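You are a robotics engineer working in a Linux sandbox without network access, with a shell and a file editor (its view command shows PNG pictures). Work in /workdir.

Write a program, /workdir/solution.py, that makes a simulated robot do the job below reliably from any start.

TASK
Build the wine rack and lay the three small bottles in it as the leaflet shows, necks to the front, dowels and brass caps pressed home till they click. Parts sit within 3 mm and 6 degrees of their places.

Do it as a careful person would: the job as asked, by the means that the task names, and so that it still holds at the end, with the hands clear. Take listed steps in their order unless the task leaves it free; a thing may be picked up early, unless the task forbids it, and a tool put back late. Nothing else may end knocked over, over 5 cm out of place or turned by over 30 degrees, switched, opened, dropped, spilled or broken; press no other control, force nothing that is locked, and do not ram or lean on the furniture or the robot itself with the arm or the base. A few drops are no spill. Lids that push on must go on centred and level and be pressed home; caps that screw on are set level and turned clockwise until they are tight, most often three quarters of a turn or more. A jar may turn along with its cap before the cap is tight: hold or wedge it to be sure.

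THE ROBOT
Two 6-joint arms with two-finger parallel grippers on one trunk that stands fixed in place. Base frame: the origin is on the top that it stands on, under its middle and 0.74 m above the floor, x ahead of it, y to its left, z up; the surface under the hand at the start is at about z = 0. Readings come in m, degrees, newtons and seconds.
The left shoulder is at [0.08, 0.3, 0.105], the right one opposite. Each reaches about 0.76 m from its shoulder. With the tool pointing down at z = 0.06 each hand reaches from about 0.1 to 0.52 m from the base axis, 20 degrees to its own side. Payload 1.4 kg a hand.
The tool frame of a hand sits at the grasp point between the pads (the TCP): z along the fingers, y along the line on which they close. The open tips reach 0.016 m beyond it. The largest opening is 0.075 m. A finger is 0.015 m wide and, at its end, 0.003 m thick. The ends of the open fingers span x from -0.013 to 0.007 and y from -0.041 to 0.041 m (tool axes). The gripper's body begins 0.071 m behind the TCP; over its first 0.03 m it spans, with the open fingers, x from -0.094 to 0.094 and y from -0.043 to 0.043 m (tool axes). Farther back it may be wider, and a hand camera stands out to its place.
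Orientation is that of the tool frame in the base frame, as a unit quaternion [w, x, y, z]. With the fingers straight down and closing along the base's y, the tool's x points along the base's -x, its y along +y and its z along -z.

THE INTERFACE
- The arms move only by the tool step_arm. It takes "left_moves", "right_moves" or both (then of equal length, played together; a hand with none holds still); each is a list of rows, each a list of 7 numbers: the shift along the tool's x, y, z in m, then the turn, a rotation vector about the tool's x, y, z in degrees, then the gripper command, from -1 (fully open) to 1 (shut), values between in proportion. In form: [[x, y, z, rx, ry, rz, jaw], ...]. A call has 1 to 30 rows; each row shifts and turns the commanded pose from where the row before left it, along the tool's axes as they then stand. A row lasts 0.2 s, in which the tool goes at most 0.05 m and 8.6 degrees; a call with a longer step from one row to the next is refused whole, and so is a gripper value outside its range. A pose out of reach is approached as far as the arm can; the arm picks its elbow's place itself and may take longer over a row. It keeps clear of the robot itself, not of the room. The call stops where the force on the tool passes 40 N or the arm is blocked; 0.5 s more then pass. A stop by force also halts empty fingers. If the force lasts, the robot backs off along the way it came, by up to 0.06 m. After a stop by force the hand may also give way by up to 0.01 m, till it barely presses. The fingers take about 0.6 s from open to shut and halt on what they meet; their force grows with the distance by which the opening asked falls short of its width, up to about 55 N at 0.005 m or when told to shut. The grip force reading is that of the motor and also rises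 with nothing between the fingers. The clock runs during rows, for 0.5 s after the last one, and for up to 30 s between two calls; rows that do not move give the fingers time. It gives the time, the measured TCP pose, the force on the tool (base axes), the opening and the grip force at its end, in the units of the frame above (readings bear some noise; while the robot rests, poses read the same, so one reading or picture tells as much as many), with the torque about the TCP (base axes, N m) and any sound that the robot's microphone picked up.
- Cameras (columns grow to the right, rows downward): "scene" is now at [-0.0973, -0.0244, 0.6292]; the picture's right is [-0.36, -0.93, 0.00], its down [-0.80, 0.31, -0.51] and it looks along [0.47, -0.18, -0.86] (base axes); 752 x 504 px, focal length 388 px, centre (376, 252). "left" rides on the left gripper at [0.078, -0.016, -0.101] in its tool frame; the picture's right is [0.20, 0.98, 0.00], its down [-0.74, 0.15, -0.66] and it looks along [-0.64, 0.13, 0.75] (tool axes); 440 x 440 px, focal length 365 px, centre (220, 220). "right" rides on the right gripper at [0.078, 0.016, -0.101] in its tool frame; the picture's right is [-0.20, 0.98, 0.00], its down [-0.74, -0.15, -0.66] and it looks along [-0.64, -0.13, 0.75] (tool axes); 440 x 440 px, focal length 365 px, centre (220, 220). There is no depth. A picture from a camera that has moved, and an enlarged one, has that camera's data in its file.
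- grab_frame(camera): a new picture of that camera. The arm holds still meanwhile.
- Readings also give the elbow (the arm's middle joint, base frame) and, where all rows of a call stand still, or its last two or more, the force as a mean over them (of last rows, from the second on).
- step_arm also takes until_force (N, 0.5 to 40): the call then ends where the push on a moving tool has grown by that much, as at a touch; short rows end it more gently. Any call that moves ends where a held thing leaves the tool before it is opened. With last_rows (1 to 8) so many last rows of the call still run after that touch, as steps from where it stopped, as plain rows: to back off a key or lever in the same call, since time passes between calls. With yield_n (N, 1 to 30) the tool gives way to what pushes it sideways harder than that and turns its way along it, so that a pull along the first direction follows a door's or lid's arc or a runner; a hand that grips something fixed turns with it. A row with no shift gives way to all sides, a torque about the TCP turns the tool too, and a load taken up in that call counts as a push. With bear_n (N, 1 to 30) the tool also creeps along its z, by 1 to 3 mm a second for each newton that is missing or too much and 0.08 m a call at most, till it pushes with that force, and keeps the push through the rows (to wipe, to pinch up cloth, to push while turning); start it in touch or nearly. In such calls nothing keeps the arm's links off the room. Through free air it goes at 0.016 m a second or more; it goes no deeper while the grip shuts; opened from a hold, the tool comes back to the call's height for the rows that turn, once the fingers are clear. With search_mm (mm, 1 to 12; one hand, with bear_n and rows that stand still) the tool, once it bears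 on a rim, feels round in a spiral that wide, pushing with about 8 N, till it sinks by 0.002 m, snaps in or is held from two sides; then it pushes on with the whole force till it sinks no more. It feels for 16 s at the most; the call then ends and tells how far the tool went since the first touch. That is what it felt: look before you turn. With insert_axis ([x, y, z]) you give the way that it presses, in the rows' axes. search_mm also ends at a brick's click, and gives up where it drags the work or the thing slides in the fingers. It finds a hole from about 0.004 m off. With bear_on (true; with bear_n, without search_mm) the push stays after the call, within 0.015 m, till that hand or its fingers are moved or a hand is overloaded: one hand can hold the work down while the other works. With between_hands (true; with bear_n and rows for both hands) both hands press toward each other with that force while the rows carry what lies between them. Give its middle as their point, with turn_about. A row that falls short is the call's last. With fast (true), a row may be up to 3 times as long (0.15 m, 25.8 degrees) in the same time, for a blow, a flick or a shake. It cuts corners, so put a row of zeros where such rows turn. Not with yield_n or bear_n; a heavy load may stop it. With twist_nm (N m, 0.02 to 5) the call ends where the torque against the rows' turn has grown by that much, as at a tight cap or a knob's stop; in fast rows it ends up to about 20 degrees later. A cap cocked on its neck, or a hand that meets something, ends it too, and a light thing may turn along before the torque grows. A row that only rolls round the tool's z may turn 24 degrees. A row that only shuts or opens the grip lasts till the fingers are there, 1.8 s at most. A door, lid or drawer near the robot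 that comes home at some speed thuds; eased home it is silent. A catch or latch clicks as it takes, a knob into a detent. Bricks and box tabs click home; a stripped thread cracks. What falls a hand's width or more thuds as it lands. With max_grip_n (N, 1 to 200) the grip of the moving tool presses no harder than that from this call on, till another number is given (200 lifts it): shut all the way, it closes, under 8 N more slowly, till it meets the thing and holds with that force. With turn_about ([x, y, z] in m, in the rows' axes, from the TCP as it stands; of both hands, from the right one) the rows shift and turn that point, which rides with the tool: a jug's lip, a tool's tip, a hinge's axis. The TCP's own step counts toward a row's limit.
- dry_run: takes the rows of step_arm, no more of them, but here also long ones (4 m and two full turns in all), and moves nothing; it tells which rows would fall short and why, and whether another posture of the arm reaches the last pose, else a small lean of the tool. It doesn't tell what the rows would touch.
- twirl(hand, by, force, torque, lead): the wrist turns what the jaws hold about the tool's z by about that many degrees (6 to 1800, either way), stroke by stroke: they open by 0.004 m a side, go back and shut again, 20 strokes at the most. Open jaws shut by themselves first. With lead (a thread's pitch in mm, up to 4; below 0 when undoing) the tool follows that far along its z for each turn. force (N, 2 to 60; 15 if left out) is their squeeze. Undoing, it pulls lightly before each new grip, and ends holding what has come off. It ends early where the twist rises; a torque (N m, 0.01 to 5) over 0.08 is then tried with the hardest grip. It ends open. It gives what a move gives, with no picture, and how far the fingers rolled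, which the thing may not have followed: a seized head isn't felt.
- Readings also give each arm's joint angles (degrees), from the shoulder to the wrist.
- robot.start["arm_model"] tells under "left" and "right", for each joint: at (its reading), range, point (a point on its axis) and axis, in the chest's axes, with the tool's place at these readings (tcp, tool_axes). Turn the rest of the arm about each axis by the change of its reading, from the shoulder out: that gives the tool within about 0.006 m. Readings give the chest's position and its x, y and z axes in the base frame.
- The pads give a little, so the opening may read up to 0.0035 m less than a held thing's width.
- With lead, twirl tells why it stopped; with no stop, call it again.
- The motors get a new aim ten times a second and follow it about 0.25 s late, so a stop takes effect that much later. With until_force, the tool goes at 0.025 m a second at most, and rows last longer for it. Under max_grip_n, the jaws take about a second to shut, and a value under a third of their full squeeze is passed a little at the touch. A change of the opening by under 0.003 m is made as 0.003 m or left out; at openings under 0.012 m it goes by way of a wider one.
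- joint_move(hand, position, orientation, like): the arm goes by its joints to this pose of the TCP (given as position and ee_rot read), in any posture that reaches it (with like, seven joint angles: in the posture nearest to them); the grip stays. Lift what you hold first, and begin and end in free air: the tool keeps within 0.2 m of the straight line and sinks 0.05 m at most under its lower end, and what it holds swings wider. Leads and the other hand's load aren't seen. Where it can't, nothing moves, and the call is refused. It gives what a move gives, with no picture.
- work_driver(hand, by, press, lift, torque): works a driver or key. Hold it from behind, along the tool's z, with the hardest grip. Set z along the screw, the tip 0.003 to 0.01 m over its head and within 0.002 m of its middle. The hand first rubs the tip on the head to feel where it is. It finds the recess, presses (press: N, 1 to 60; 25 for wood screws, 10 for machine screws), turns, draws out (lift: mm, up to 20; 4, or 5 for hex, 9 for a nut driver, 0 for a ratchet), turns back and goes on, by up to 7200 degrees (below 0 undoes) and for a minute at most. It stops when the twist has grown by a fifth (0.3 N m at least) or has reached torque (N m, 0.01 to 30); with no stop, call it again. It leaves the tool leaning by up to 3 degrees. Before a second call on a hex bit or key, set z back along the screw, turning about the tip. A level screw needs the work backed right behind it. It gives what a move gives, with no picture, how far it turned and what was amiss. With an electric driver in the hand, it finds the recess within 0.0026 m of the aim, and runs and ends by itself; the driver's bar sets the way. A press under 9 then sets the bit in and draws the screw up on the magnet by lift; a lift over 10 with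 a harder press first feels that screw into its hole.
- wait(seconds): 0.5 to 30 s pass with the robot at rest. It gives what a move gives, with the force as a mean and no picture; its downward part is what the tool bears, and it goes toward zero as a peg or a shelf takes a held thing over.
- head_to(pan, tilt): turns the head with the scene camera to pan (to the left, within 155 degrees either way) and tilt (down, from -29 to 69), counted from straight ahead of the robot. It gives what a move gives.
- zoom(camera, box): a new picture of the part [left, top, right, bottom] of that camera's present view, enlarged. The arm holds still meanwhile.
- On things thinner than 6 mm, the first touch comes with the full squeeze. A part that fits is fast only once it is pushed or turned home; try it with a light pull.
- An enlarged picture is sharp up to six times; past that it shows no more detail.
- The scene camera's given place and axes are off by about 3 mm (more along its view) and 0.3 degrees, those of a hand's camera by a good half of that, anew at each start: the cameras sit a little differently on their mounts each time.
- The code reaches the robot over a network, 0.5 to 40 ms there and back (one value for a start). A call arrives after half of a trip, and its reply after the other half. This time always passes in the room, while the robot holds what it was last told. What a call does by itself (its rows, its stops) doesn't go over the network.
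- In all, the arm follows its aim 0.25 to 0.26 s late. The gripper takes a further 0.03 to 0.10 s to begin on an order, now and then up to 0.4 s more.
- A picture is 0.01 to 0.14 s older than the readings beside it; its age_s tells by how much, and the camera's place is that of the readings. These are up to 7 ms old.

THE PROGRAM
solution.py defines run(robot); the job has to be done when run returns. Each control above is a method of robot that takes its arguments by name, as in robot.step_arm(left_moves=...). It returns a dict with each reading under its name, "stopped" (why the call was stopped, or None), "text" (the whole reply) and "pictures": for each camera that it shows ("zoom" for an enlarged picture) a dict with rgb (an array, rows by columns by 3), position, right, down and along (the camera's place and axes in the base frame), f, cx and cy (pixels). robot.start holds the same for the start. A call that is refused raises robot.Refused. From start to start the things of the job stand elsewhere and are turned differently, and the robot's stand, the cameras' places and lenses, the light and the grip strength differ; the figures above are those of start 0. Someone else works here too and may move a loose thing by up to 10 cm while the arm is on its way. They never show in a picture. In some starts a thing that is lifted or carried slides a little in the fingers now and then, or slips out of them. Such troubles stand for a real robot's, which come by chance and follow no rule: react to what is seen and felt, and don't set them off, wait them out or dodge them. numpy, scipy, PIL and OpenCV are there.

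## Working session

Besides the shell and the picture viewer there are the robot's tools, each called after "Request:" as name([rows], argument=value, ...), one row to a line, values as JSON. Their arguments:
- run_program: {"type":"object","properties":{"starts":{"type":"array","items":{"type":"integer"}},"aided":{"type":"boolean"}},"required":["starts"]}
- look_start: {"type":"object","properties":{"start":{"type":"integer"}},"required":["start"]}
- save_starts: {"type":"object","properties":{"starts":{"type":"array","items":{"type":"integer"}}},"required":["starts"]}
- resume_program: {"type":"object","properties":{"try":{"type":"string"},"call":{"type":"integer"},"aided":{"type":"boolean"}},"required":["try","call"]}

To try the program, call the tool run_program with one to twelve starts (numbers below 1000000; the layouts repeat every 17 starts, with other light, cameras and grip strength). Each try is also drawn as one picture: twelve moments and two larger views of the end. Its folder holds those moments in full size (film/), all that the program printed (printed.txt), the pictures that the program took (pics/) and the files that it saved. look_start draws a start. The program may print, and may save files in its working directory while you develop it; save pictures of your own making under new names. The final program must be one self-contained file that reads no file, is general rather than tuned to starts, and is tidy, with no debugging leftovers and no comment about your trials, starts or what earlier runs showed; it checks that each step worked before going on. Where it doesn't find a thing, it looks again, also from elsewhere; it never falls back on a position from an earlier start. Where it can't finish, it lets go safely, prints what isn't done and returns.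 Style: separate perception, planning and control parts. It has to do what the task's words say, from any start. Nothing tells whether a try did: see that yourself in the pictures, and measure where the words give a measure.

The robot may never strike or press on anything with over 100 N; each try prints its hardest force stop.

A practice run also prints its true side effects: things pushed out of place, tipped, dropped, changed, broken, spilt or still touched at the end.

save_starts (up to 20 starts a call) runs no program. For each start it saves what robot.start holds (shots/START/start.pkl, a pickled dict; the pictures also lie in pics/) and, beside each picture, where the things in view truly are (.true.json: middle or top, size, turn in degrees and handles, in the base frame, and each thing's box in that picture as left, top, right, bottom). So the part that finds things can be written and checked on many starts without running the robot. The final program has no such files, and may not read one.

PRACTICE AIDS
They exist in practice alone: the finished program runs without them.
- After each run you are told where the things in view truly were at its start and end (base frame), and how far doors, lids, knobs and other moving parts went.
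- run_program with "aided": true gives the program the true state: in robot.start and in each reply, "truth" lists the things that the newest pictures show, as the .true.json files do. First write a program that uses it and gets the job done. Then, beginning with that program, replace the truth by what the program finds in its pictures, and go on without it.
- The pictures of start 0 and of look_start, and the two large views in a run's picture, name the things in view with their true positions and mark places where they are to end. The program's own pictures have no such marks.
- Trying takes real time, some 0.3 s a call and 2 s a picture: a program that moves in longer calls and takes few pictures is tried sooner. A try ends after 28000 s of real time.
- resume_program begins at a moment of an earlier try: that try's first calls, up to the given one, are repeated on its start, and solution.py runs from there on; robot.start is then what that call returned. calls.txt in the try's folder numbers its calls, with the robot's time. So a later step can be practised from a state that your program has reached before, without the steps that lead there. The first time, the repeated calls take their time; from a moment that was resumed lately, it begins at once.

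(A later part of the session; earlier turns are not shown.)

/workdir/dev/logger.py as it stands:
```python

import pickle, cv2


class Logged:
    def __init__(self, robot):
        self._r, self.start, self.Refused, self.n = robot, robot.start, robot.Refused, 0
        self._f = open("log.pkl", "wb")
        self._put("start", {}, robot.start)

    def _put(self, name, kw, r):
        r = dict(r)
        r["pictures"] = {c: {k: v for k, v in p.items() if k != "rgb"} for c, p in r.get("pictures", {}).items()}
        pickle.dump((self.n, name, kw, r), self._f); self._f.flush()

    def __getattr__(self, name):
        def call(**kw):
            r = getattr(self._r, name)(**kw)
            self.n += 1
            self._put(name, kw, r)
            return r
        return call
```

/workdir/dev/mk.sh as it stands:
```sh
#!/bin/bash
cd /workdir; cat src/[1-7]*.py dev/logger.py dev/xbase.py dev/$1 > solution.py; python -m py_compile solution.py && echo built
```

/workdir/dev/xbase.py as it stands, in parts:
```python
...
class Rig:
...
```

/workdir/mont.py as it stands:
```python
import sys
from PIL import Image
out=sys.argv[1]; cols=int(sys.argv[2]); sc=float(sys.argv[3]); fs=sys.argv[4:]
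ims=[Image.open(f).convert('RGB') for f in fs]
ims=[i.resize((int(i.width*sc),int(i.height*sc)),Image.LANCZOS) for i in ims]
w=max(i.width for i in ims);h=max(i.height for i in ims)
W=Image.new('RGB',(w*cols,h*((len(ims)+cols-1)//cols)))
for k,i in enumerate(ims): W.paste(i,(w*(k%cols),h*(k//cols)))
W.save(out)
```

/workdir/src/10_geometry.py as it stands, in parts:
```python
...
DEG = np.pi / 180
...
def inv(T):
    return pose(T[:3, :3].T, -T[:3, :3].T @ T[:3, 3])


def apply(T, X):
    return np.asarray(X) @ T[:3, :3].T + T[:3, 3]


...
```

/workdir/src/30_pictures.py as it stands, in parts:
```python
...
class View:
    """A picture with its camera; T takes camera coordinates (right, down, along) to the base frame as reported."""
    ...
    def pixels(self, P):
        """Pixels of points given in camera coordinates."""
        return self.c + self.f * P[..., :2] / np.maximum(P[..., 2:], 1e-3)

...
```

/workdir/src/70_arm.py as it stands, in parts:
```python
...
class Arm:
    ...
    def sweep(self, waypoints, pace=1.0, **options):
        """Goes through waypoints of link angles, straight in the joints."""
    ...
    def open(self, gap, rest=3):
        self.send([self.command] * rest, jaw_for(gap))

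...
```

Request:
run_program(starts=[0])

```text
start 0: the program ran to its end; ended at 248 s after 196 calls; force stops 0; side effects: none; picture: runs/010_start0/film.png
truly, at the start (base frame, m): limestone plinth middle [0.203, -0.131, 0.008], turned -17.0 degrees; rack post middle [0.263, 0.218, 0.051], turned -90.0 degrees; rack post middle [0.263, 0.156, 0.051], turned -90.0 degrees; rack post middle [0.263, 0.094, 0.051], turned -90.0 degrees; rack post middle [0.371, -0.019, 0.042], turned 98.0 degrees; two bottle back rail middle [0.313, 0.125, 0.019], turned -90.0 degrees; two bottle neck rail middle [0.361, 0.125, 0.025], turned -90.0 degrees; one bottle back rail middle [0.409, 0.125, 0.019], turned -90.0 degrees; one bottle neck rail middle [0.457, 0.125, 0.025], turned -90.0 degrees; small merlot bottle middle [0.375, -0.425, 0.043], turned -90.0 degrees; small chardonnay bottle middle [0.375, -0.345, 0.043], turned -90.0 degrees; beech dowel middle [0.212, 0.218, 0.035], turned -90.0 degrees; brass post cap middle [0.206, -0.335, 0.02], turned -15.0 degrees; beech dowel middle [0.212, 0.156, 0.035], turned -90.0 degrees; beech dowel middle [0.212, 0.094, 0.035], turned -90.0 degrees; beech dowel middle [0.212, 0.032, 0.035], turned -90.0 degrees
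truly, at the end (base frame, m): limestone plinth middle [0.208, -0.117, 0.008], turned -12.0 degrees; rack post middle [0.263, 0.218, 0.051], turned -90.0 degrees; rack post middle [0.263, 0.156, 0.051], turned -90.0 degrees; rack post middle [0.263, 0.094, 0.051], turned -90.0 degrees; rack post middle [0.371, -0.019, 0.042], turned 98.0 degrees; two bottle back rail middle [0.313, 0.125, 0.019], turned -90.0 degrees; two bottle neck rail middle [0.361, 0.125, 0.025], turned -90.0 degrees; one bottle back rail middle [0.409, 0.125, 0.019], turned -90.0 degrees; one bottle neck rail middle [0.457, 0.125, 0.025], turned -90.0 degrees; small merlot bottle middle [0.375, -0.425, 0.043], turned -90.0 degrees; small rose bottle middle [0.375, -0.505, 0.043], turned -90.0 degrees; small chardonnay bottle middle [0.375, -0.345, 0.043], turned -90.0 degrees; beech dowel middle [0.212, 0.218, 0.035], turned -90.0 degrees; brass post cap middle [0.206, -0.335, 0.02], turned -15.0 degrees; beech dowel middle [0.212, 0.156, 0.035], turned -90.0 degrees; brass post cap middle [0.223, -0.394, 0.02], turned -90.0 degrees
.74/43 chardonnay 0.77/83 finger 0.39/96 finger 0.28/75
overz right cpu 0.02 plinth 0.60/87 dowel 0.92/79 finger 0.30/74 finger 0.02/37
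(0, 0) aim 5.8s err 1.1 z0 17.1 land [0.17 1.1 ] end [-0.78  1.15 14.86] F [-1.4 -2.1  9.2] []
(1, 0) aim 5.0s err 0.2 z0 21.5 land [ 1.14 -0.15] end [ 1.   -0.04 11.75] F [-0.5  1.8  6.9] []
(-1, 0) aim 2.1s err 0.4 z0 20.0 land [-1.23 -0.28] end [ 0.83 -0.38 11.89] F [ 1.3 -0.9  6.9] []
(0, 1) aim 5.7s err 0.6 z0 19.7 land [0.42 1.52] end [ 0.79  1.9  15.08] F [-0.8 -1.8 10. ] []
(0, -1) aim 6.1s err 0.8 z0 17.3 land [-0.09 -1.75] end [-0.78 -2.24 15.02] F [-0.7  3.  11.3] []
chk right cpu 0.04 plinth 0.95/95 dowel 0.93/78 finger 0.31/74 finger 0.03/37
held [10.31 -0.31 37.25] [-0.27  0.   -0.96]
(1.7, 0) aim 5.0s err 0.5 z0 16.5 land [2.17 0.07] end [ 1.02 -0.26 11.94] F [-0.4 -2.2  5.8] []
(-1.7, 0) aim 2.0s err 0.0 z0 19.3 land [-1.62  0.02] end [ 0.63  0.02 11.99] F [-1.   2.5  4.8] []
(0, 1.7) aim 5.7s err 1.1 z0 15.8 land [1.07 2.04] end [ 2.47  1.84 15.15] F [1.5 0.3 8.7] []
(0, -1.7) aim 2.9s err 0.4 z0 18.2 land [ 0.32 -2.03] end [ 0.92 -0.05 12.32] F [-0.1  0.4  5.8] []
chk right cpu 0.04 plinth 0.93/97 dowel 0.92/77 finger 0.31/75 finger 0.03/38
held [10.27 -0.26 37.23] [-0.27  0.   -0.96]
(2.5, 0) aim 5.7s err 0.5 z0 20.3 land [3.02 0.21] end [ 3.41  0.5  15.13] F [ 0.2 -0.9  9.8] []
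(0, 2.5) aim 2.3s err 0.3 z0 19.4 land [-0.01  2.79] end [ 0.3   3.45 14.94] F [ 2.1 -0.5 10.2] []
end [-0.95  0.43 15.29]
end [-0.97  0.08 15.09]
end [ 0.83 -0.03 12.3 ]
push 4 [ 0.8  -0.03  7.87] [ 3.3  1.5 11. ] []
push 8 [ 0.53 -0.02  7.  ] [ 1.4 -0.6 13.7] []
push 12 [ 0.43 -0.35  2.71] [-1.3 -2.4 13.6] ['heard: snap']
push 16 [ 0.36 -0.35  2.41] [ 1.8 -0.2 18.3] ['heard: snap']
push 22 [-1.26 -0.41  0.77] [ 2.2 -0.1 21.3] ['heard: snap']
relaxed [ 0.32 -0.44  2.48] [-2.4 -0.5  3.8]
home right cpu 0.04 plinth 0.88/77 dowel 0.95/16 finger 0.32/73 finger 0.03/38
drag t 236.3 tool [ 278.16 -212.17   41.75] miss [10.45 15.34 -0.29] F [-6.6 -7.   4. ] gap 10.5 ['heard: snap']
drag t 238.0 tool [ 279.75 -208.24   41.34] miss [20.86 31.4   0.12] F [ -7.  -11.7   3.8] gap 10.5 []
drag t 240.2 tool [ 291.72 -187.55   41.57] miss [20.89 30.71 -0.11] F [-4.8 -8.5  3.7] gap 10.5 []
open t 242.4 tool [ 291.45 -189.54   41.83]  F [ 0.2 -1.3  0.3] gap 30.5 []
done scene cpu 0.10 plinth 0.97/282 dowel 0.83/27
done scene cpu 0.01 plinth 0.95/161 dowel 0.90/59
seat [ 95.25 -60.08   2.69] [0.03 0.07 1.  ] [ 0.21 -0.12  0.   -0.   -0.   -0.21]
```

```bash
cd /workdir; sed -n 7,28p runs/010_start0/printed.txt | cut -c1-200; r=runs/010_start0; ls $r | grep ^v; python mont.py pics/m.png 3 1 $r/v008* $r/v009* $r/v010* $r/v012* $r/v013* $r/v014* && echo ok
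```

```text
offsets [ 0.23 -0.75 -0.45 -1.31 -0.04 -0.05] mount [ 0.28  3.89 -0.42 -1.62  1.69 -0.37]
hover right cpu 0.09 low back rail 0.89/108 low neck rail 0.89/79 top back rail 0.95/29 top neck rail 0.97/12 post 0.83/73 post 0.88/31 dowel 0.62/69 dowel 0.23/16 dowel 0.28/13 finger 0.42/123 finger
down t 28.9 tool [212.24  32.44  49.31] miss [-0.21 -0.21 -1.48] F [-0.3  0.4  3.9] gap 29.7 []
closed t 30.2 tool [212.28  32.52  48.84]  F [-0.5  0.6  3.5] gap 10.5 []
lifted t 32.2 tool [212.01  32.14  94.78]  F [-1.3 -0.1 -5.2] gap 10.5 []
over t 34.7 tool [ 312.3  -102.61   66.13] miss [-0.3   0.19 -0.07] F [0.2 1.8 3. ] gap 10.5 []
over right cpu 0.08 plinth 0.94/122 low back rail 0.94/50 low neck rail 0.85/88 top back rail 0.87/8 post 0.93/30 dowel 0.84/43 finger 0.43/95 finger 0.28/75
overz right cpu 0.03 plinth 0.13/74 post 0.35/28 dowel 0.89/79 finger 0.29/74 finger 0.03/38
(0, 0) aim 5.9s err 1.1 z0 19.3 land [-0.45 -0.98] end [ 0.48 -0.11 13.09] F [-1.3  0.7  5.4] []
(1, 0) aim 4.8s err 0.1 z0 19.1 land [ 1.07 -0.03] end [ 0.82  0.08 13.46] F [ 0.4 -1.1  4. ] []
(-1, 0) aim 3.8s err 0.3 z0 19.5 land [-0.79 -0.27] end [-1.94 -0.25 15.33] F [-3.9 -2.4  7.4] []
(0, 1) aim 3.0s err 0.4 z0 21.8 land [-0.3   0.72] end [ 0.27 -0.01 12.63] F [2.1 0.4 5.2] []
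(0, -1) aim 5.7s err 0.7 z0 19.8 land [ 0.72 -0.85] end [ 0.73 -0.29 13.11] F [-0.1  0.7  4.9] []
chk right cpu 0.05 plinth 0.96/73 post 0.97/25 dowel 0.89/80 finger 0.30/74 finger 0.03/38
held [10.35 -0.18 37.05] [-0.26  0.   -0.96]
(1.7, 0) aim 2.1s err 0.4 z0 19.3 land [1.85 0.34] end [ 2.17  1.83 14.93] F [ 3.2 -0.3  8.5] []
(-1.7, 0) aim 2.1s err 0.5 z0 17.4 land [-2.01 -0.29] end [ 1.27 -0.38 13.14] F [ 2.2 -0.5  3.3] []
(0, 1.7) aim 2.1s err 0.3 z0 19.2 land [0.17 1.92] end [ 1.52  2.16 15.21] F [ 2.7 -0.1  8.5] []
(0, -1.7) aim 2.0s err 0.5 z0 20.7 land [ 0.15 -2.2 ] end [ 1.14 -2.12 14.8 ] F [1.6 1.8 8.5] []
chk right cpu 0.05 plinth 0.96/78 post 0.95/30 dowel 0.91/80 finger 0.28/73 finger 0.03/38
held [10.39 -0.24 37.06] [-0.26  0.   -0.96]
(2.5, 0) aim 2.1s err 0.4 z0 20.5 land [ 2.09 -0.05] end [ 0.79 -0.61 12.67] F [ 1.2 -0.3  4.3] []
v001_survey.png
v002_survey.png
v003_survey.png
v004_cal.png
v005_cal.png
v006_cal.png
v007_hover.png
v008_over.png
v009_overz.png
v010_chk.png
v011_chk.png
v012_over.png
v013_overz.png
v014_chk.png
v015_chk.png
v016_home.png
v017_done.png
v018_done.png
ok
```

View /workdir/pics/m.png

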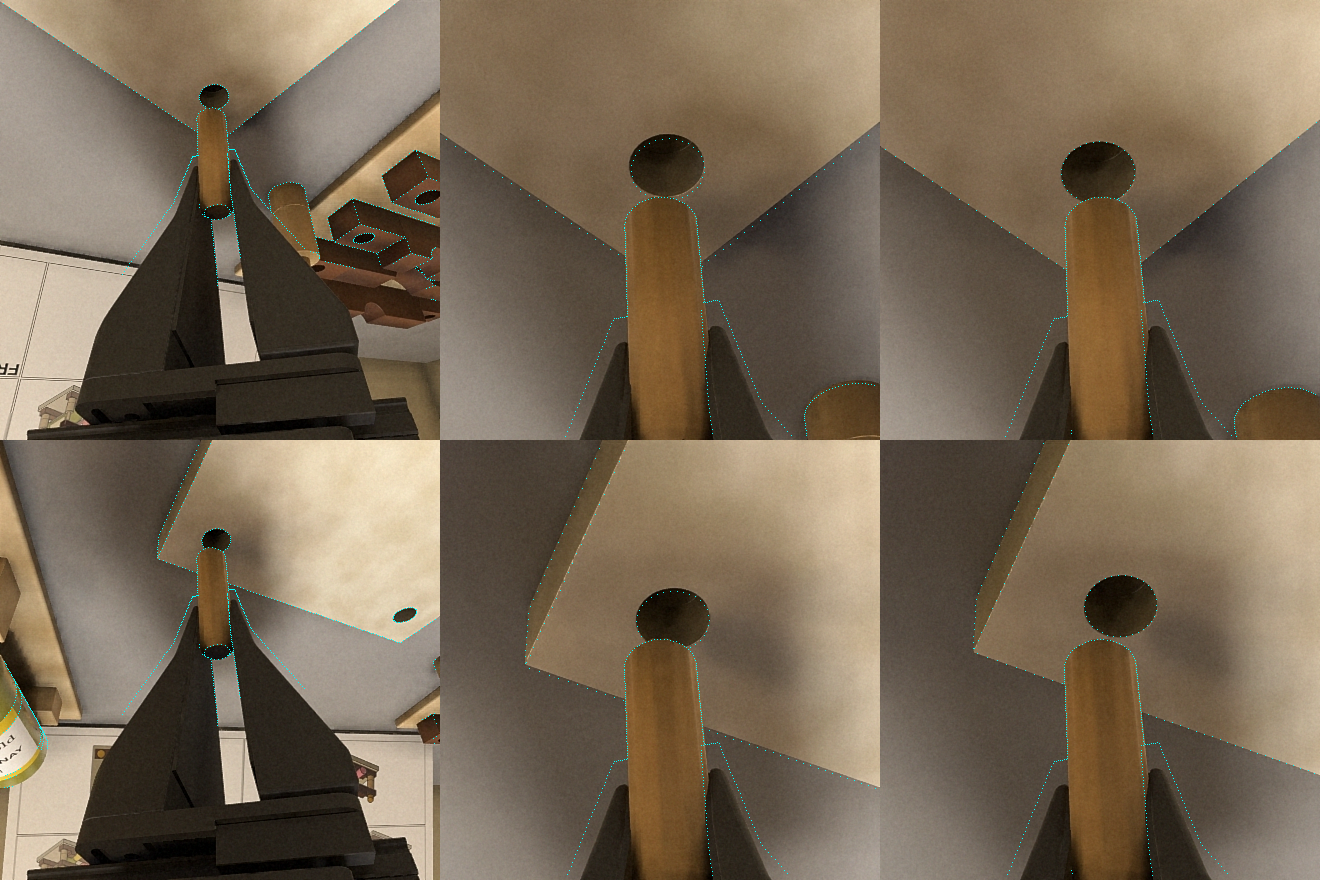

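```bash
cd /workdir; r=runs/010_start0; f=$(ls $r/pics/*zoom.png | tail -1); python - <<E
from PIL import Image
a=Image.open('$f');b=Image.open('$r/v018_done.png')
c=Image.new('RGB',(1400,700));c.paste(a.crop((276,152,476,352)).resize((700,700),Image.BICUBIC),(0,0));c.paste(b.crop((276,152,476,352)).resize((700,700),Image.BICUBIC),(700,0));c.save('pics/m.png')
E
tail -3 $r/calls.txt; head -c 1500 shots/0/pics/*scene.true.json
```

```text
194 248.0 s step_arm
195 248.0 s zoom
196 248.2 s zoom
{"time_s": 0.0, "things": [{"name": "limestone plinth", "centre": [0.203, -0.131, 0.008], "size": [0.23, 0.16, 0.016], "yaw": -17.0, "tilt": 0, "foot_top_z": [0.0, 0.016], "box": [325, 220, 422, 343]}, {"name": "rack post", "centre": [0.263, 0.218, 0.051], "size": [0.024, 0.024, 0.083], "yaw": -90.0, "tilt": 0, "foot_top_z": [0.009, 0.092], "box": [138, 289, 173, 320]}, {"name": "rack post", "centre": [0.263, 0.156, 0.051], "size": [0.024, 0.024, 0.083], "yaw": -90.0, "tilt": 0, "foot_top_z": [0.009, 0.092], "box": [179, 277, 210, 307]}, {"name": "rack post", "centre": [0.263, 0.094, 0.051], "size": [0.024, 0.024, 0.083], "yaw": -90.0, "tilt": 0, "foot_top_z": [0.009, 0.092], "box": [219, 264, 245, 295]}, {"name": "rack post", "centre": [0.371, -0.019, 0.042], "size": [0.024, 0.024, 0.083], "yaw": 98.0, "tilt": 0, "foot_top_z": [0.0, 0.083], "box": [274, 198, 292, 231]}, {"name": "two bottle back rail", "centre": [0.313, 0.125, 0.019], "size": [0.22, 0.024, 0.02], "yaw": -90.0, "tilt": 0, "foot_top_z": [0.009, 0.029], "box": [147, 242, 277, 296]}, {"name": "two bottle neck rail", "centre": [0.361, 0.125, 0.025], "size": [0.22, 0.024, 0.032], "yaw": -90.0, "tilt": 0, "foot_top_z": [0.009, 0.041], "box": [145, 222, 271, 274]}, {"name": "one bottle back rail", "centre": [0.409, 0.125,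 0.019], "size": [0.22, 0.024, 0.02], "yaw": -90.0, "tilt": 0, "foot_top_z": [0.009, 0.029], "box": [143, 204, 265, 253]}, {"name": "one bottle neck rail", "centre": [0.457, 0.125, 0.025], "size": [
```

View /workdir/pics/m.png

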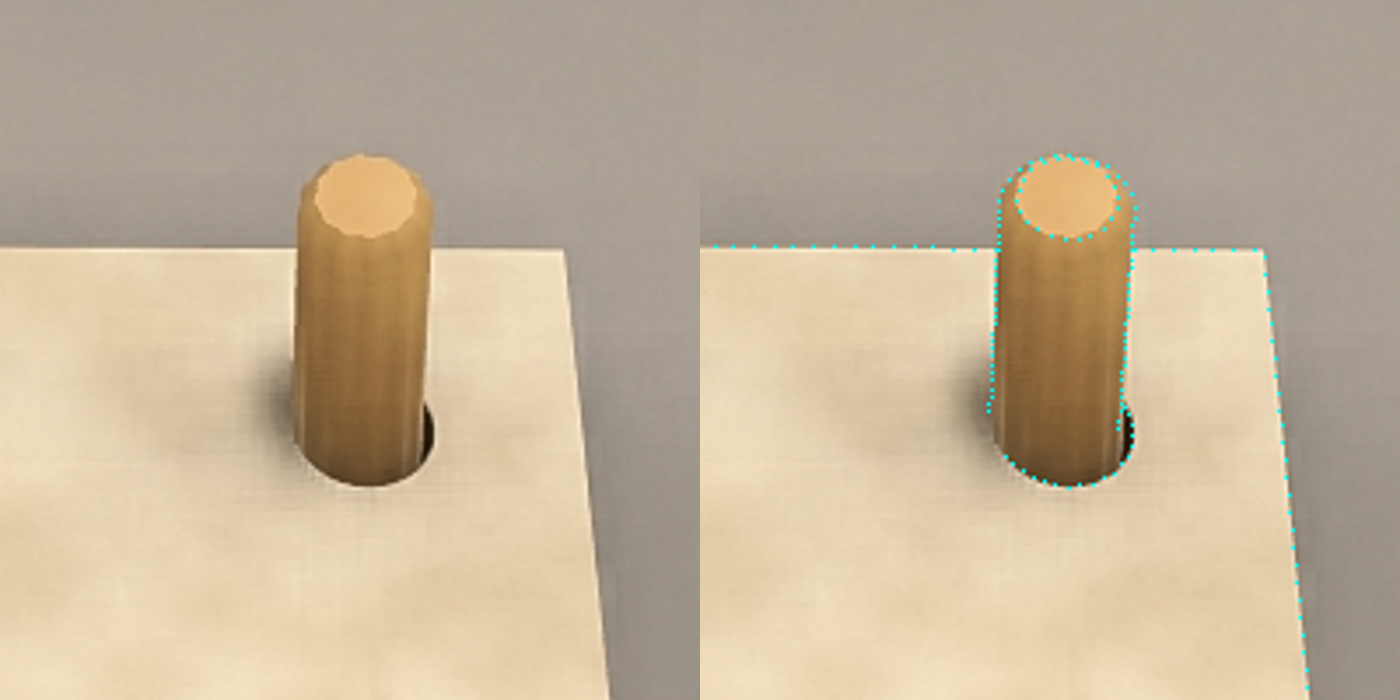

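```bash
cd /workdir
cd dev; cat > x3.py <<'E'
def run(robot):
    robot = Logged(robot); s = Rig(robot)
    R, L = s.arms['right'], s.arms['left']
    robot.head_to(pan=-12, tilt=55)
    L.sweep([np.array([0, -20, 100, 70, 90, 0]) * DEG])
    R.sweep(np.array([[0, 0, 80, 60, 90, 0], [-95, 0, 80, 60, 90, 0], [-95, 50, 30, 70, 90, 0]]) * DEG)
    v = View(robot.grab_frame(camera='scene')['pictures']['scene'])
    w, h = 4 * round(v.f * 752 / 1050 / 4), 4 * round(v.f * 504 / 1050 / 4)
    k = round(752 * v.f / 1050 / 94); w, h = 94 * k, 63 * k
    uv = v.pixels(apply(inv(v.T), [(x, y, z) for x in (.05, .54) for y in (-.64, .38) for z in (0, .06)]))
    lo, hi = np.clip(uv.min(0), 0, v.size).astype(int), np.clip(uv.max(0), 0, v.size).astype(int)
    n = np.ceil((hi - lo) / (w, h)).astype(int)
    for top in np.linspace(lo[1], hi[1] - h, n[1]).astype(int):
        for left in np.linspace(lo[0], hi[0] - w, n[0]).astype(int):
            robot.zoom(camera='scene', box=[int(left), int(top), int(left + w), int(top + h)])
    print(v.f, lo, hi, n, w, h)
E
./mk.sh x3.py; (sleep 45; ps aux --sort=-%cpu | head -8 | cut -c1-160 > /tmp/ps.txt; free -m >> /tmp/ps.txt) > /dev/null 2>&1 &
```

```text
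built
```

Request:
run_program(starts=[17,18,19,20,21,22,23,24,25], aided=true)

```text
start 17: the program ran to its end; ended at 13 s after 13 calls; force stops 0; side effects: none; picture: runs/011_start17/film.png
truly, at the start (base frame, m): limestone plinth middle [0.203, -0.131, 0.008], turned -17.0 degrees; rack post middle [0.263, 0.218, 0.051], turned -90.0 degrees; rack post middle [0.263, 0.156, 0.051], turned -90.0 degrees; rack post middle [0.263, 0.094, 0.051], turned -90.0 degrees; rack post middle [0.371, -0.019, 0.042], turned 98.0 degrees; two bottle back rail middle [0.313, 0.125, 0.019], turned -90.0 degrees; two bottle neck rail middle [0.361, 0.125, 0.025], turned -90.0 degrees; one bottle back rail middle [0.409, 0.125, 0.019], turned -90.0 degrees; one bottle neck rail middle [0.457, 0.125, 0.025], turned -90.0 degrees; small merlot bottle middle [0.375, -0.425, 0.043], turned -90.0 degrees; small chardonnay bottle middle [0.375, -0.345, 0.043], turned -90.0 degrees; beech dowel middle [0.212, 0.218, 0.035], turned -90.0 degrees; brass post cap middle [0.206, -0.335, 0.02], turned -15.0 degrees; beech dowel middle [0.212, 0.156, 0.035], turned -90.0 degrees; beech dowel middle [0.212, 0.094, 0.035], turned -90.0 degrees; beech dowel middle [0.212, 0.032, 0.035], turned -90.0 degrees
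truly, at the end (base frame, m): limestone plinth middle [0.203, -0.131, 0.008], turned -17.0 degrees; rack post middle [0.263, 0.218, 0.051], turned -90.0 degrees; rack post middle [0.263, 0.156, 0.051], turned -90.0 degrees; rack post middle [0.263, 0.094, 0.051], turned -90.0 degrees; rack post middle [0.371, -0.019, 0.042], turned 98.0 degrees; two bottle back rail middle [0.313, 0.125, 0.019], turned -90.0 degrees; two bottle neck rail middle [0.361, 0.125, 0.025], turned -90.0 degrees; one bottle back rail middle [0.409, 0.125, 0.019], turned -90.0 degrees; one bottle neck rail middle [0.457, 0.125, 0.025], turned -90.0 degrees; small merlot bottle middle [0.375, -0.425, 0.043], turned -90.0 degrees; small rose bottle middle [0.375, -0.505, 0.043], turned -90.0 degrees; small chardonnay bottle middle [0.375, -0.345, 0.043], turned -90.0 degrees; beech dowel middle [0.212, 0.218, 0.035], turned -90.0 degrees; brass post cap middle [0.206, -0.335, 0.02], turned -15.0 degrees; beech dowel middle [0.212, 0.156, 0.035], turned -90.0 degrees; brass post cap middle [0.223, -0.394, 0.02], turned -90.0 degrees
350.8 [ 84 141] [702 455] [3 2] 282 189

start 18: the program ran to its end; ended at 13 s after 13 calls; force stops 0; side effects: none; picture: runs/011_start18/film.png
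truly, at the start (base frame, m): limestone plinth middle [0.355, -0.158, 0.008], turned -170.0 degrees; rack post middle [0.263, 0.218, 0.051], turned -90.0 degrees; rack post middle [0.248, 0.165, 0.051], turned 100.0 degrees; rack post middle [0.252, 0.113, 0.051], turned 44.0 degrees; rack post middle [0.188, -0.043, 0.042], turned 64.0 degrees; two bottle back rail middle [0.313, 0.125, 0.019], turned -90.0 degrees; two bottle neck rail middle [0.366, 0.114, 0.025], turned -91.0 degrees; one bottle back rail middle [0.409, 0.125, 0.019], turned -90.0 degrees; one bottle neck rail middle [0.474, 0.233, 0.025], turned 97.0 degrees; small merlot bottle middle [0.375, -0.425, 0.043], turned -90.0 degrees; small chardonnay bottle middle [0.375, -0.345, 0.043], turned -90.0 degrees; beech dowel middle [0.212, 0.218, 0.035], turned -90.0 degrees; brass post cap middle [0.223, -0.332, 0.02], turned -90.0 degrees; beech dowel middle [0.212, 0.156, 0.035], turned -90.0 degrees; beech dowel middle [0.212, 0.094, 0.035], turned -90.0 degrees; beech dowel middle [0.194, 0.011, 0.015], turned 22.0 degrees
truly, at the end (base frame, m): limestone plinth middle [0.355, -0.158, 0.008], turned -170.0 degrees; rack post middle [0.263, 0.218, 0.051], turned -90.0 degrees; rack post middle [0.248, 0.165, 0.051], turned 100.0 degrees; rack post middle [0.252, 0.113, 0.051], turned 44.0 degrees; rack post middle [0.188, -0.043, 0.042], turned 64.0 degrees; two bottle back rail middle [0.313, 0.125, 0.019], turned -90.0 degrees; two bottle neck rail middle [0.366, 0.114, 0.025], turned -91.0 degrees; one bottle back rail middle [0.409, 0.125, 0.019], turned -90.0 degrees; one bottle neck rail middle [0.474, 0.233, 0.025], turned 97.0 degrees; small merlot bottle middle [0.375, -0.425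, 0.043], turned -90.0 degrees; small rose bottle middle [0.375, -0.505, 0.043], turned -90.0 degrees; small chardonnay bottle middle [0.375, -0.345, 0.043], turned -90.0 degrees; beech dowel middle [0.212, 0.218, 0.035], turned -90.0 degrees; brass post cap middle [0.223, -0.332, 0.02], turned -90.0 degrees; beech dowel middle [0.212, 0.156, 0.035], turned -90.0 degrees; brass post cap middle [0.223, -0.394, 0.02], turned -90.0 degrees
348.1 [ 87 142] [700 453] [3 2] 282 189

start 19: the program ran to its end; ended at 13 s after 16 calls; force stops 0; side effects: none; picture: runs/011_start19/film.png
truly, at the start (base frame, m): limestone plinth middle [0.31, -0.161, 0.008], turned 158.0 degrees; rack post middle [0.263, 0.218, 0.051], turned -90.0 degrees; rack post middle [0.263, 0.156, 0.051], turned -90.0 degrees; rack post middle [0.263, 0.094, 0.051], turned -90.0 degrees; rack post middle [0.265, -0.047, 0.025], turned -10.0 degrees; two bottle back rail middle [0.313, 0.125, 0.019], turned -90.0 degrees; two bottle neck rail middle [0.361, 0.125, 0.025], turned -90.0 degrees; one bottle back rail middle [0.409, 0.125, 0.019], turned -90.0 degrees; one bottle neck rail middle [0.457, 0.125, 0.025], turned -90.0 degrees; small merlot bottle middle [0.375, -0.425, 0.043], turned -90.0 degrees; small chardonnay bottle middle [0.375, -0.345, 0.043], turned -90.0 degrees; beech dowel middle [0.212, 0.218, 0.035], turned -90.0 degrees; brass post cap middle [0.223, -0.332, 0.02], turned -90.0 degrees; beech dowel middle [0.212, 0.156, 0.035], turned -90.0 degrees; beech dowel middle [0.212, 0.094, 0.035], turned -90.0 degrees; beech dowel middle [0.193, -0.035, 0.006], turned 67.0 degrees
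truly, at the end (base frame, m): limestone plinth middle [0.31, -0.161, 0.008], turned 158.0 degrees; rack post middle [0.263, 0.218, 0.051], turned -90.0 degrees; rack post middle [0.263, 0.156, 0.051], turned -90.0 degrees; rack post middle [0.263, 0.094, 0.051], turned -90.0 degrees; rack post middle [0.265, -0.047, 0.025], turned -10.0 degrees; two bottle back rail middle [0.313, 0.125, 0.019], turned -90.0 degrees; two bottle neck rail middle [0.361, 0.125, 0.025], turned -90.0 degrees; one bottle back rail middle [0.409, 0.125, 0.019], turned -90.0 degrees; one bottle neck rail middle [0.457, 0.125, 0.025], turned -90.0 degrees; small merlot bottle middle [0.375, -0.425, 0.043], turned -90.0 degrees; small rose bottle middle [0.375, -0.505, 0.043], turned -90.0 degrees; small chardonnay bottle middle [0.375, -0.345, 0.043], turned -90.0 degrees; beech dowel middle [0.212, 0.218, 0.035], turned -90.0 degrees; brass post cap middle [0.223, -0.332, 0.02], turned -90.0 degrees; beech dowel middle [0.212, 0.156, 0.035], turned -90.0 degrees; brass post cap middle [0.223, -0.394, 0.02], turned -90.0 degrees
309.8 [119 155] [665 431] [3 3] 188 126

start 20: the program ran to its end; ended at 13 s after 13 calls; force stops 0; side effects: none; picture: runs/011_start20/film.png
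truly, at the start (base frame, m): limestone plinth middle [0.311, -0.185, 0.008], turned -177.0 degrees; rack post middle [0.263, 0.218, 0.051], turned -90.0 degrees; rack post middle [0.262, 0.175, 0.051], turned -124.0 degrees; rack post middle [0.263, 0.094, 0.051], turned -90.0 degrees; rack post middle [0.399, -0.053, 0.042], turned -104.0 degrees; two bottle back rail middle [0.318, 0.218, 0.019], turned 93.0 degrees; two bottle neck rail middle [0.361, 0.125, 0.025], turned -90.0 degrees; one bottle back rail middle [0.409, 0.125, 0.019], turned -90.0 degrees; one bottle neck rail middle [0.463, 0.139, 0.025], turned -96.0 degrees; small merlot bottle middle [0.368, -0.432, 0.043], turned -93.0 degrees; small chardonnay bottle middle [0.373, -0.352, 0.043], turned -93.0 degrees; beech dowel middle [0.212, 0.218, 0.035], turned -90.0 degrees; brass post cap middle [0.222, -0.33, 0.02], turned -93.0 degrees; beech dowel middle [0.212, 0.156, 0.035], turned -90.0 degrees; beech dowel middle [0.212, 0.094, 0.035], turned -90.0 degrees; beech dowel middle [0.212, 0.032, 0.035], turned -90.0 degrees
truly, at the end (base frame, m): limestone plinth middle [0.311, -0.185, 0.008], turned -177.0 degrees; rack post middle [0.263, 0.218, 0.051], turned -90.0 degrees; rack post middle [0.262, 0.175, 0.051], turned -124.0 degrees; rack post middle [0.263, 0.094, 0.051], turned -90.0 degrees; rack post middle [0.399, -0.053, 0.042], turned -104.0 degrees; two bottle back rail middle [0.318, 0.218, 0.019], turned 93.0 degrees; two bottle neck rail middle [0.361, 0.125, 0.025], turned -90.0 degrees; one bottle back rail middle [0.409, 0.125, 0.019], turned -90.0 degrees; one bottle neck rail middle [0.463, 0.139, 0.025], turned -96.0 degrees; small merlot bottle middle [0.368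, -0.432, 0.043], turned -93.0 degrees; small rose bottle middle [0.364, -0.512, 0.043], turned -93.0 degrees; small chardonnay bottle middle [0.373, -0.352, 0.043], turned -93.0 degrees; beech dowel middle [0.212, 0.218, 0.035], turned -90.0 degrees; brass post cap middle [0.222, -0.33, 0.02], turned -93.0 degrees; beech dowel middle [0.212, 0.156, 0.035], turned -90.0 degrees; brass post cap middle [0.218, -0.392, 0.02], turned -93.0 degrees
350.2 [ 85 142] [702 454] [3 2] 282 189

start 21: the program ran to its end; ended at 13 s after 13 calls; force stops 0; side effects: none; picture: runs/011_start21/film.png
truly, at the start (base frame, m): limestone plinth middle [0.296, -0.207, 0.008], turned -86.0 degrees; rack post middle [0.257, 0.147, 0.051], turned -87.0 degrees; rack post middle [0.255, 0.089, 0.051], turned 19.0 degrees; rack post middle [0.176, 0.173, 0.042], turned 20.0 degrees; rack post middle [0.241, -0.09, 0.026], turned 70.0 degrees; two bottle back rail middle [0.313, 0.075, 0.019], turned -90.0 degrees; two bottle neck rail middle [0.361, 0.075, 0.025], turned -90.0 degrees; one bottle back rail middle [0.409, 0.075, 0.019], turned -90.0 degrees; one bottle neck rail middle [0.457, 0.075, 0.025], turned -90.0 degrees; small merlot bottle middle [0.375, -0.471, 0.043], turned -89.0 degrees; small rose bottle middle [0.376, -0.551, 0.043], turned -89.0 degrees; small chardonnay bottle middle [0.373, -0.391, 0.043], turned -89.0 degrees; beech dowel middle [0.212, 0.168, 0.035], turned -90.0 degrees; beech dowel middle [0.212, 0.106, 0.035], turned -90.0 degrees; beech dowel middle [0.212, 0.044, 0.035], turned -90.0 degrees; brass post cap middle [0.223, -0.505, 0.02], turned -89.0 degrees
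truly, at the end (base frame, m): limestone plinth middle [0.296, -0.207, 0.008], turned -86.0 degrees; rack post middle [0.257, 0.147, 0.051], turned -87.0 degrees; rack post middle [0.255, 0.089, 0.051], turned 19.0 degrees; rack post middle [0.176, 0.173, 0.042], turned 20.0 degrees; rack post middle [0.241, -0.09, 0.026], turned 70.0 degrees; two bottle back rail middle [0.313, 0.075, 0.019], turned -90.0 degrees; two bottle neck rail middle [0.361, 0.075, 0.025], turned -90.0 degrees; one bottle back rail middle [0.409, 0.075, 0.019], turned -90.0 degrees; one bottle neck rail middle [0.457, 0.075, 0.025], turned -90.0 degrees; small merlot bottle middle [0.375, -0.471, 0.043], turned -89.0 degrees; small rose bottle middle [0.376, -0.551, 0.043], turned -89.0 degrees; small chardonnay bottle middle [0.373, -0.391, 0.043], turned -89.0 degrees; beech dowel middle [0.212, 0.168, 0.035], turned -90.0 degrees; brass post cap middle [0.205, -0.386, 0.02], turned 59.0 degrees; beech dowel middle [0.212, 0.106, 0.035], turned -90.0 degrees; brass post cap middle [0.222, -0.443, 0.02], turned -89.0 degrees
366.3 [ 72 136] [717 463] [3 2] 282 189

start 22: the program ran to its end; ended at 13 s after 13 calls; force stops 0; side effects: none; picture: runs/011_start22/film.png
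truly, at the start (base frame, m): limestone plinth middle [0.246, -0.099, 0.008], turned -89.0 degrees; rack post middle [0.125, 0.199, 0.042], turned 65.0 degrees; rack post middle [0.187, 0.275, 0.051], turned 9.0 degrees; rack post middle [0.213, 0.144, 0.051], turned -90.0 degrees; rack post middle [0.39, -0.002, 0.042], turned -124.0 degrees; two bottle back rail middle [0.263, 0.175, 0.019], turned -90.0 degrees; two bottle neck rail middle [0.311, 0.175, 0.025], turned -90.0 degrees; one bottle back rail middle [0.359, 0.175, 0.019], turned -90.0 degrees; one bottle neck rail middle [0.446, 0.259, 0.022], turned 77.0 degrees; small merlot bottle middle [0.32, -0.375, 0.043], turned -91.0 degrees; small rose bottle middle [0.319, -0.455, 0.043], turned -91.0 degrees; small chardonnay bottle middle [0.321, -0.295, 0.043], turned -91.0 degrees; beech dowel middle [0.13, 0.234, 0.006], turned 179.0 degrees; brass post cap middle [0.169, -0.28, 0.02], turned -91.0 degrees; beech dowel middle [0.162, 0.206, 0.035], turned -90.0 degrees; beech dowel middle [0.162, 0.144, 0.035], turned -90.0 degrees
truly, at the end (base frame, m): limestone plinth middle [0.246, -0.099, 0.008], turned -89.0 degrees; rack post middle [0.125, 0.199, 0.042], turned 65.0 degrees; rack post middle [0.187, 0.275, 0.051], turned 9.0 degrees; rack post middle [0.213, 0.144, 0.051], turned -90.0 degrees; rack post middle [0.39, -0.002, 0.042], turned -124.0 degrees; two bottle back rail middle [0.263, 0.175, 0.019], turned -90.0 degrees; two bottle neck rail middle [0.311, 0.175, 0.025], turned -90.0 degrees; one bottle back rail middle [0.359, 0.175, 0.019], turned -90.0 degrees; one bottle neck rail middle [0.446, 0.259, 0.022], turned 77.0 degrees; small merlot bottle middle [0.32, -0.375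, 0.043], turned -91.0 degrees; small rose bottle middle [0.319, -0.455, 0.043], turned -91.0 degrees; small chardonnay bottle middle [0.321, -0.295, 0.043], turned -91.0 degrees; beech dowel middle [0.13, 0.234, 0.006], turned 179.0 degrees; brass post cap middle [0.169, -0.28, 0.02], turned -91.0 degrees; beech dowel middle [0.162, 0.206, 0.035], turned -90.0 degrees; brass post cap middle [0.168, -0.342, 0.02], turned -91.0 degrees
339.6 [ 94 144] [692 447] [3 2] 282 189

start 23: the program ran to its end; ended at 13 s after 13 calls; force stops 0; side effects: none; picture: runs/011_start23/film.png
truly, at the start (base frame, m): limestone plinth middle [0.199, -0.111, 0.008], turned 10.0 degrees; rack post middle [0.263, 0.218, 0.051], turned -90.0 degrees; rack post middle [0.257, 0.163, 0.051], turned -67.0 degrees; rack post middle [0.263, 0.094, 0.051], turned -90.0 degrees; rack post middle [0.263, 0.032, 0.051], turned -90.0 degrees; two bottle back rail middle [0.313, 0.125, 0.019], turned -90.0 degrees; two bottle neck rail middle [0.361, 0.125, 0.025], turned -90.0 degrees; one bottle back rail middle [0.409, 0.125, 0.019], turned -90.0 degrees; one bottle neck rail middle [0.457, 0.125, 0.025], turned -90.0 degrees; small merlot bottle middle [0.375, -0.425, 0.043], turned -90.0 degrees; small rose bottle middle [0.375, -0.505, 0.043], turned -90.0 degrees; small chardonnay bottle middle [0.375, -0.345, 0.043], turned -90.0 degrees; beech dowel middle [0.212, 0.218, 0.035], turned -90.0 degrees; brass post cap middle [0.223, -0.332, 0.02], turned -90.0 degrees; beech dowel middle [0.212, 0.156, 0.035], turned -90.0 degrees; beech dowel middle [0.212, 0.094, 0.035], turned -90.0 degrees
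truly, at the end (base frame, m): limestone plinth middle [0.199, -0.111, 0.008], turned 10.0 degrees; rack post middle [0.263, 0.218, 0.051], turned -90.0 degrees; rack post middle [0.257, 0.163, 0.051], turned -67.0 degrees; rack post middle [0.263, 0.094, 0.051], turned -90.0 degrees; rack post middle [0.263, 0.032, 0.051], turned -90.0 degrees; two bottle back rail middle [0.313, 0.125, 0.019], turned -90.0 degrees; two bottle neck rail middle [0.361, 0.125, 0.025], turned -90.0 degrees; one bottle back rail middle [0.409, 0.125, 0.019], turned -90.0 degrees; one bottle neck rail middle [0.457, 0.125, 0.025], turned -90.0 degrees; small merlot bottle middle [0.375, -0.425, 0.043], turned -90.0 degrees; small rose bottle middle [0.375, -0.505, 0.043], turned -90.0 degrees; small chardonnay bottle middle [0.375, -0.345, 0.043], turned -90.0 degrees; beech dowel middle [0.212, 0.218, 0.035], turned -90.0 degrees; brass post cap middle [0.223, -0.332, 0.02], turned -90.0 degrees; beech dowel middle [0.212, 0.156, 0.035], turned -90.0 degrees; brass post cap middle [0.223, -0.394, 0.02], turned -90.0 degrees
358.9 [ 78 138] [711 458] [3 2] 282 189

start 24: the program ran to its end; ended at 13 s after 16 calls; force stops 0; side effects: none; picture: runs/011_start24/film.png
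truly, at the start (base frame, m): limestone plinth middle [0.307, -0.161, 0.008], turned -91.0 degrees; rack post middle [0.263, 0.218, 0.051], turned -90.0 degrees; rack post middle [0.263, 0.156, 0.051], turned -90.0 degrees; rack post middle [0.175, 0.163, 0.042], turned 69.0 degrees; rack post middle [0.257, -0.04, 0.027], turned -179.0 degrees; two bottle back rail middle [0.313, 0.125, 0.019], turned -90.0 degrees; two bottle neck rail middle [0.361, 0.125, 0.025], turned -90.0 degrees; one bottle back rail middle [0.409, 0.125, 0.019], turned -90.0 degrees; one bottle neck rail middle [0.465, 0.188, 0.025], turned 87.0 degrees; small merlot bottle middle [0.375, -0.425, 0.043], turned -90.0 degrees; small chardonnay bottle middle [0.375, -0.345, 0.043], turned -90.0 degrees; beech dowel middle [0.212, 0.218, 0.035], turned -90.0 degrees; brass post cap middle [0.223, -0.332, 0.02], turned -90.0 degrees; beech dowel middle [0.212, 0.156, 0.035], turned -90.0 degrees; beech dowel middle [0.158, 0.099, 0.006], turned 2.0 degrees; beech dowel middle [0.212, 0.032, 0.035], turned -90.0 degrees
truly, at the end (base frame, m): limestone plinth middle [0.307, -0.161, 0.008], turned -91.0 degrees; rack post middle [0.263, 0.218, 0.051], turned -90.0 degrees; rack post middle [0.263, 0.156, 0.051], turned -90.0 degrees; rack post middle [0.175, 0.163, 0.042], turned 69.0 degrees; rack post middle [0.257, -0.04, 0.027], turned -179.0 degrees; two bottle back rail middle [0.313, 0.125, 0.019], turned -90.0 degrees; two bottle neck rail middle [0.361, 0.125, 0.025], turned -90.0 degrees; one bottle back rail middle [0.409, 0.125, 0.019], turned -90.0 degrees; one bottle neck rail middle [0.465, 0.188, 0.025], turned 87.0 degrees; small merlot bottle middle [0.375, -0.425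, 0.043], turned -90.0 degrees; small rose bottle middle [0.375, -0.505, 0.043], turned -90.0 degrees; small chardonnay bottle middle [0.375, -0.345, 0.043], turned -90.0 degrees; beech dowel middle [0.212, 0.218, 0.035], turned -90.0 degrees; brass post cap middle [0.223, -0.332, 0.02], turned -90.0 degrees; beech dowel middle [0.212, 0.156, 0.035], turned -90.0 degrees; brass post cap middle [0.223, -0.394, 0.02], turned -90.0 degrees
315.2 [114 153] [669 434] [3 3] 188 126

start 25: the program ran to its end; ended at 13 s after 19 calls; force stops 0; side effects: none; picture: runs/011_start25/film.png
truly, at the start (base frame, m): limestone plinth middle [0.228, -0.125, 0.008], turned -174.0 degrees; rack post middle [0.264, 0.217, 0.051], turned -92.0 degrees; rack post middle [0.262, 0.155, 0.051], turned -92.0 degrees; rack post middle [0.248, 0.084, 0.051], turned -89.0 degrees; rack post middle [0.25, 0.004, 0.051], turned 80.0 degrees; two bottle back rail middle [0.31, 0.122, 0.019], turned -92.0 degrees; two bottle neck rail middle [0.358, 0.12, 0.025], turned -92.0 degrees; one bottle back rail middle [0.406, 0.118, 0.019], turned -92.0 degrees; one bottle neck rail middle [0.454, 0.116, 0.025], turned -92.0 degrees; small merlot bottle middle [0.367, -0.413, 0.043], turned -86.0 degrees; small chardonnay bottle middle [0.362, -0.334, 0.043], turned -86.0 degrees; beech dowel middle [0.213, 0.219, 0.035], turned -92.0 degrees; brass post cap middle [0.21, -0.33, 0.02], turned -86.0 degrees; beech dowel middle [0.211, 0.157, 0.035], turned -92.0 degrees; beech dowel middle [0.208, 0.095, 0.035], turned -92.0 degrees; beech dowel middle [0.235, 0.04, 0.015], turned -46.0 degrees
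truly, at the end (base frame, m): limestone plinth middle [0.228, -0.125, 0.008], turned -174.0 degrees; rack post middle [0.264, 0.217, 0.051], turned -92.0 degrees; rack post middle [0.262, 0.155, 0.051], turned -92.0 degrees; rack post middle [0.248, 0.084, 0.051], turned -89.0 degrees; rack post middle [0.25, 0.004, 0.051], turned 80.0 degrees; two bottle back rail middle [0.31, 0.122, 0.019], turned -92.0 degrees; two bottle neck rail middle [0.358, 0.12, 0.025], turned -92.0 degrees; one bottle back rail middle [0.406, 0.118, 0.019], turned -92.0 degrees; one bottle neck rail middle [0.454, 0.116, 0.025], turned -92.0 degrees; small merlot bottle middle [0.367, -0.413, 0.043], turned -86.0 degrees; small rose bottle middle [0.372, -0.493, 0.043], turned -86.0 degrees; small chardonnay bottle middle [0.362, -0.334, 0.043], turned -86.0 degrees; beech dowel middle [0.213, 0.219, 0.035], turned -92.0 degrees; brass post cap middle [0.21, -0.33, 0.02], turned -86.0 degrees; beech dowel middle [0.211, 0.157, 0.035], turned -92.0 degrees; brass post cap middle [0.214, -0.392, 0.02], turned -86.0 degrees
323.7 [107 150] [677 440] [4 3] 188 126
```

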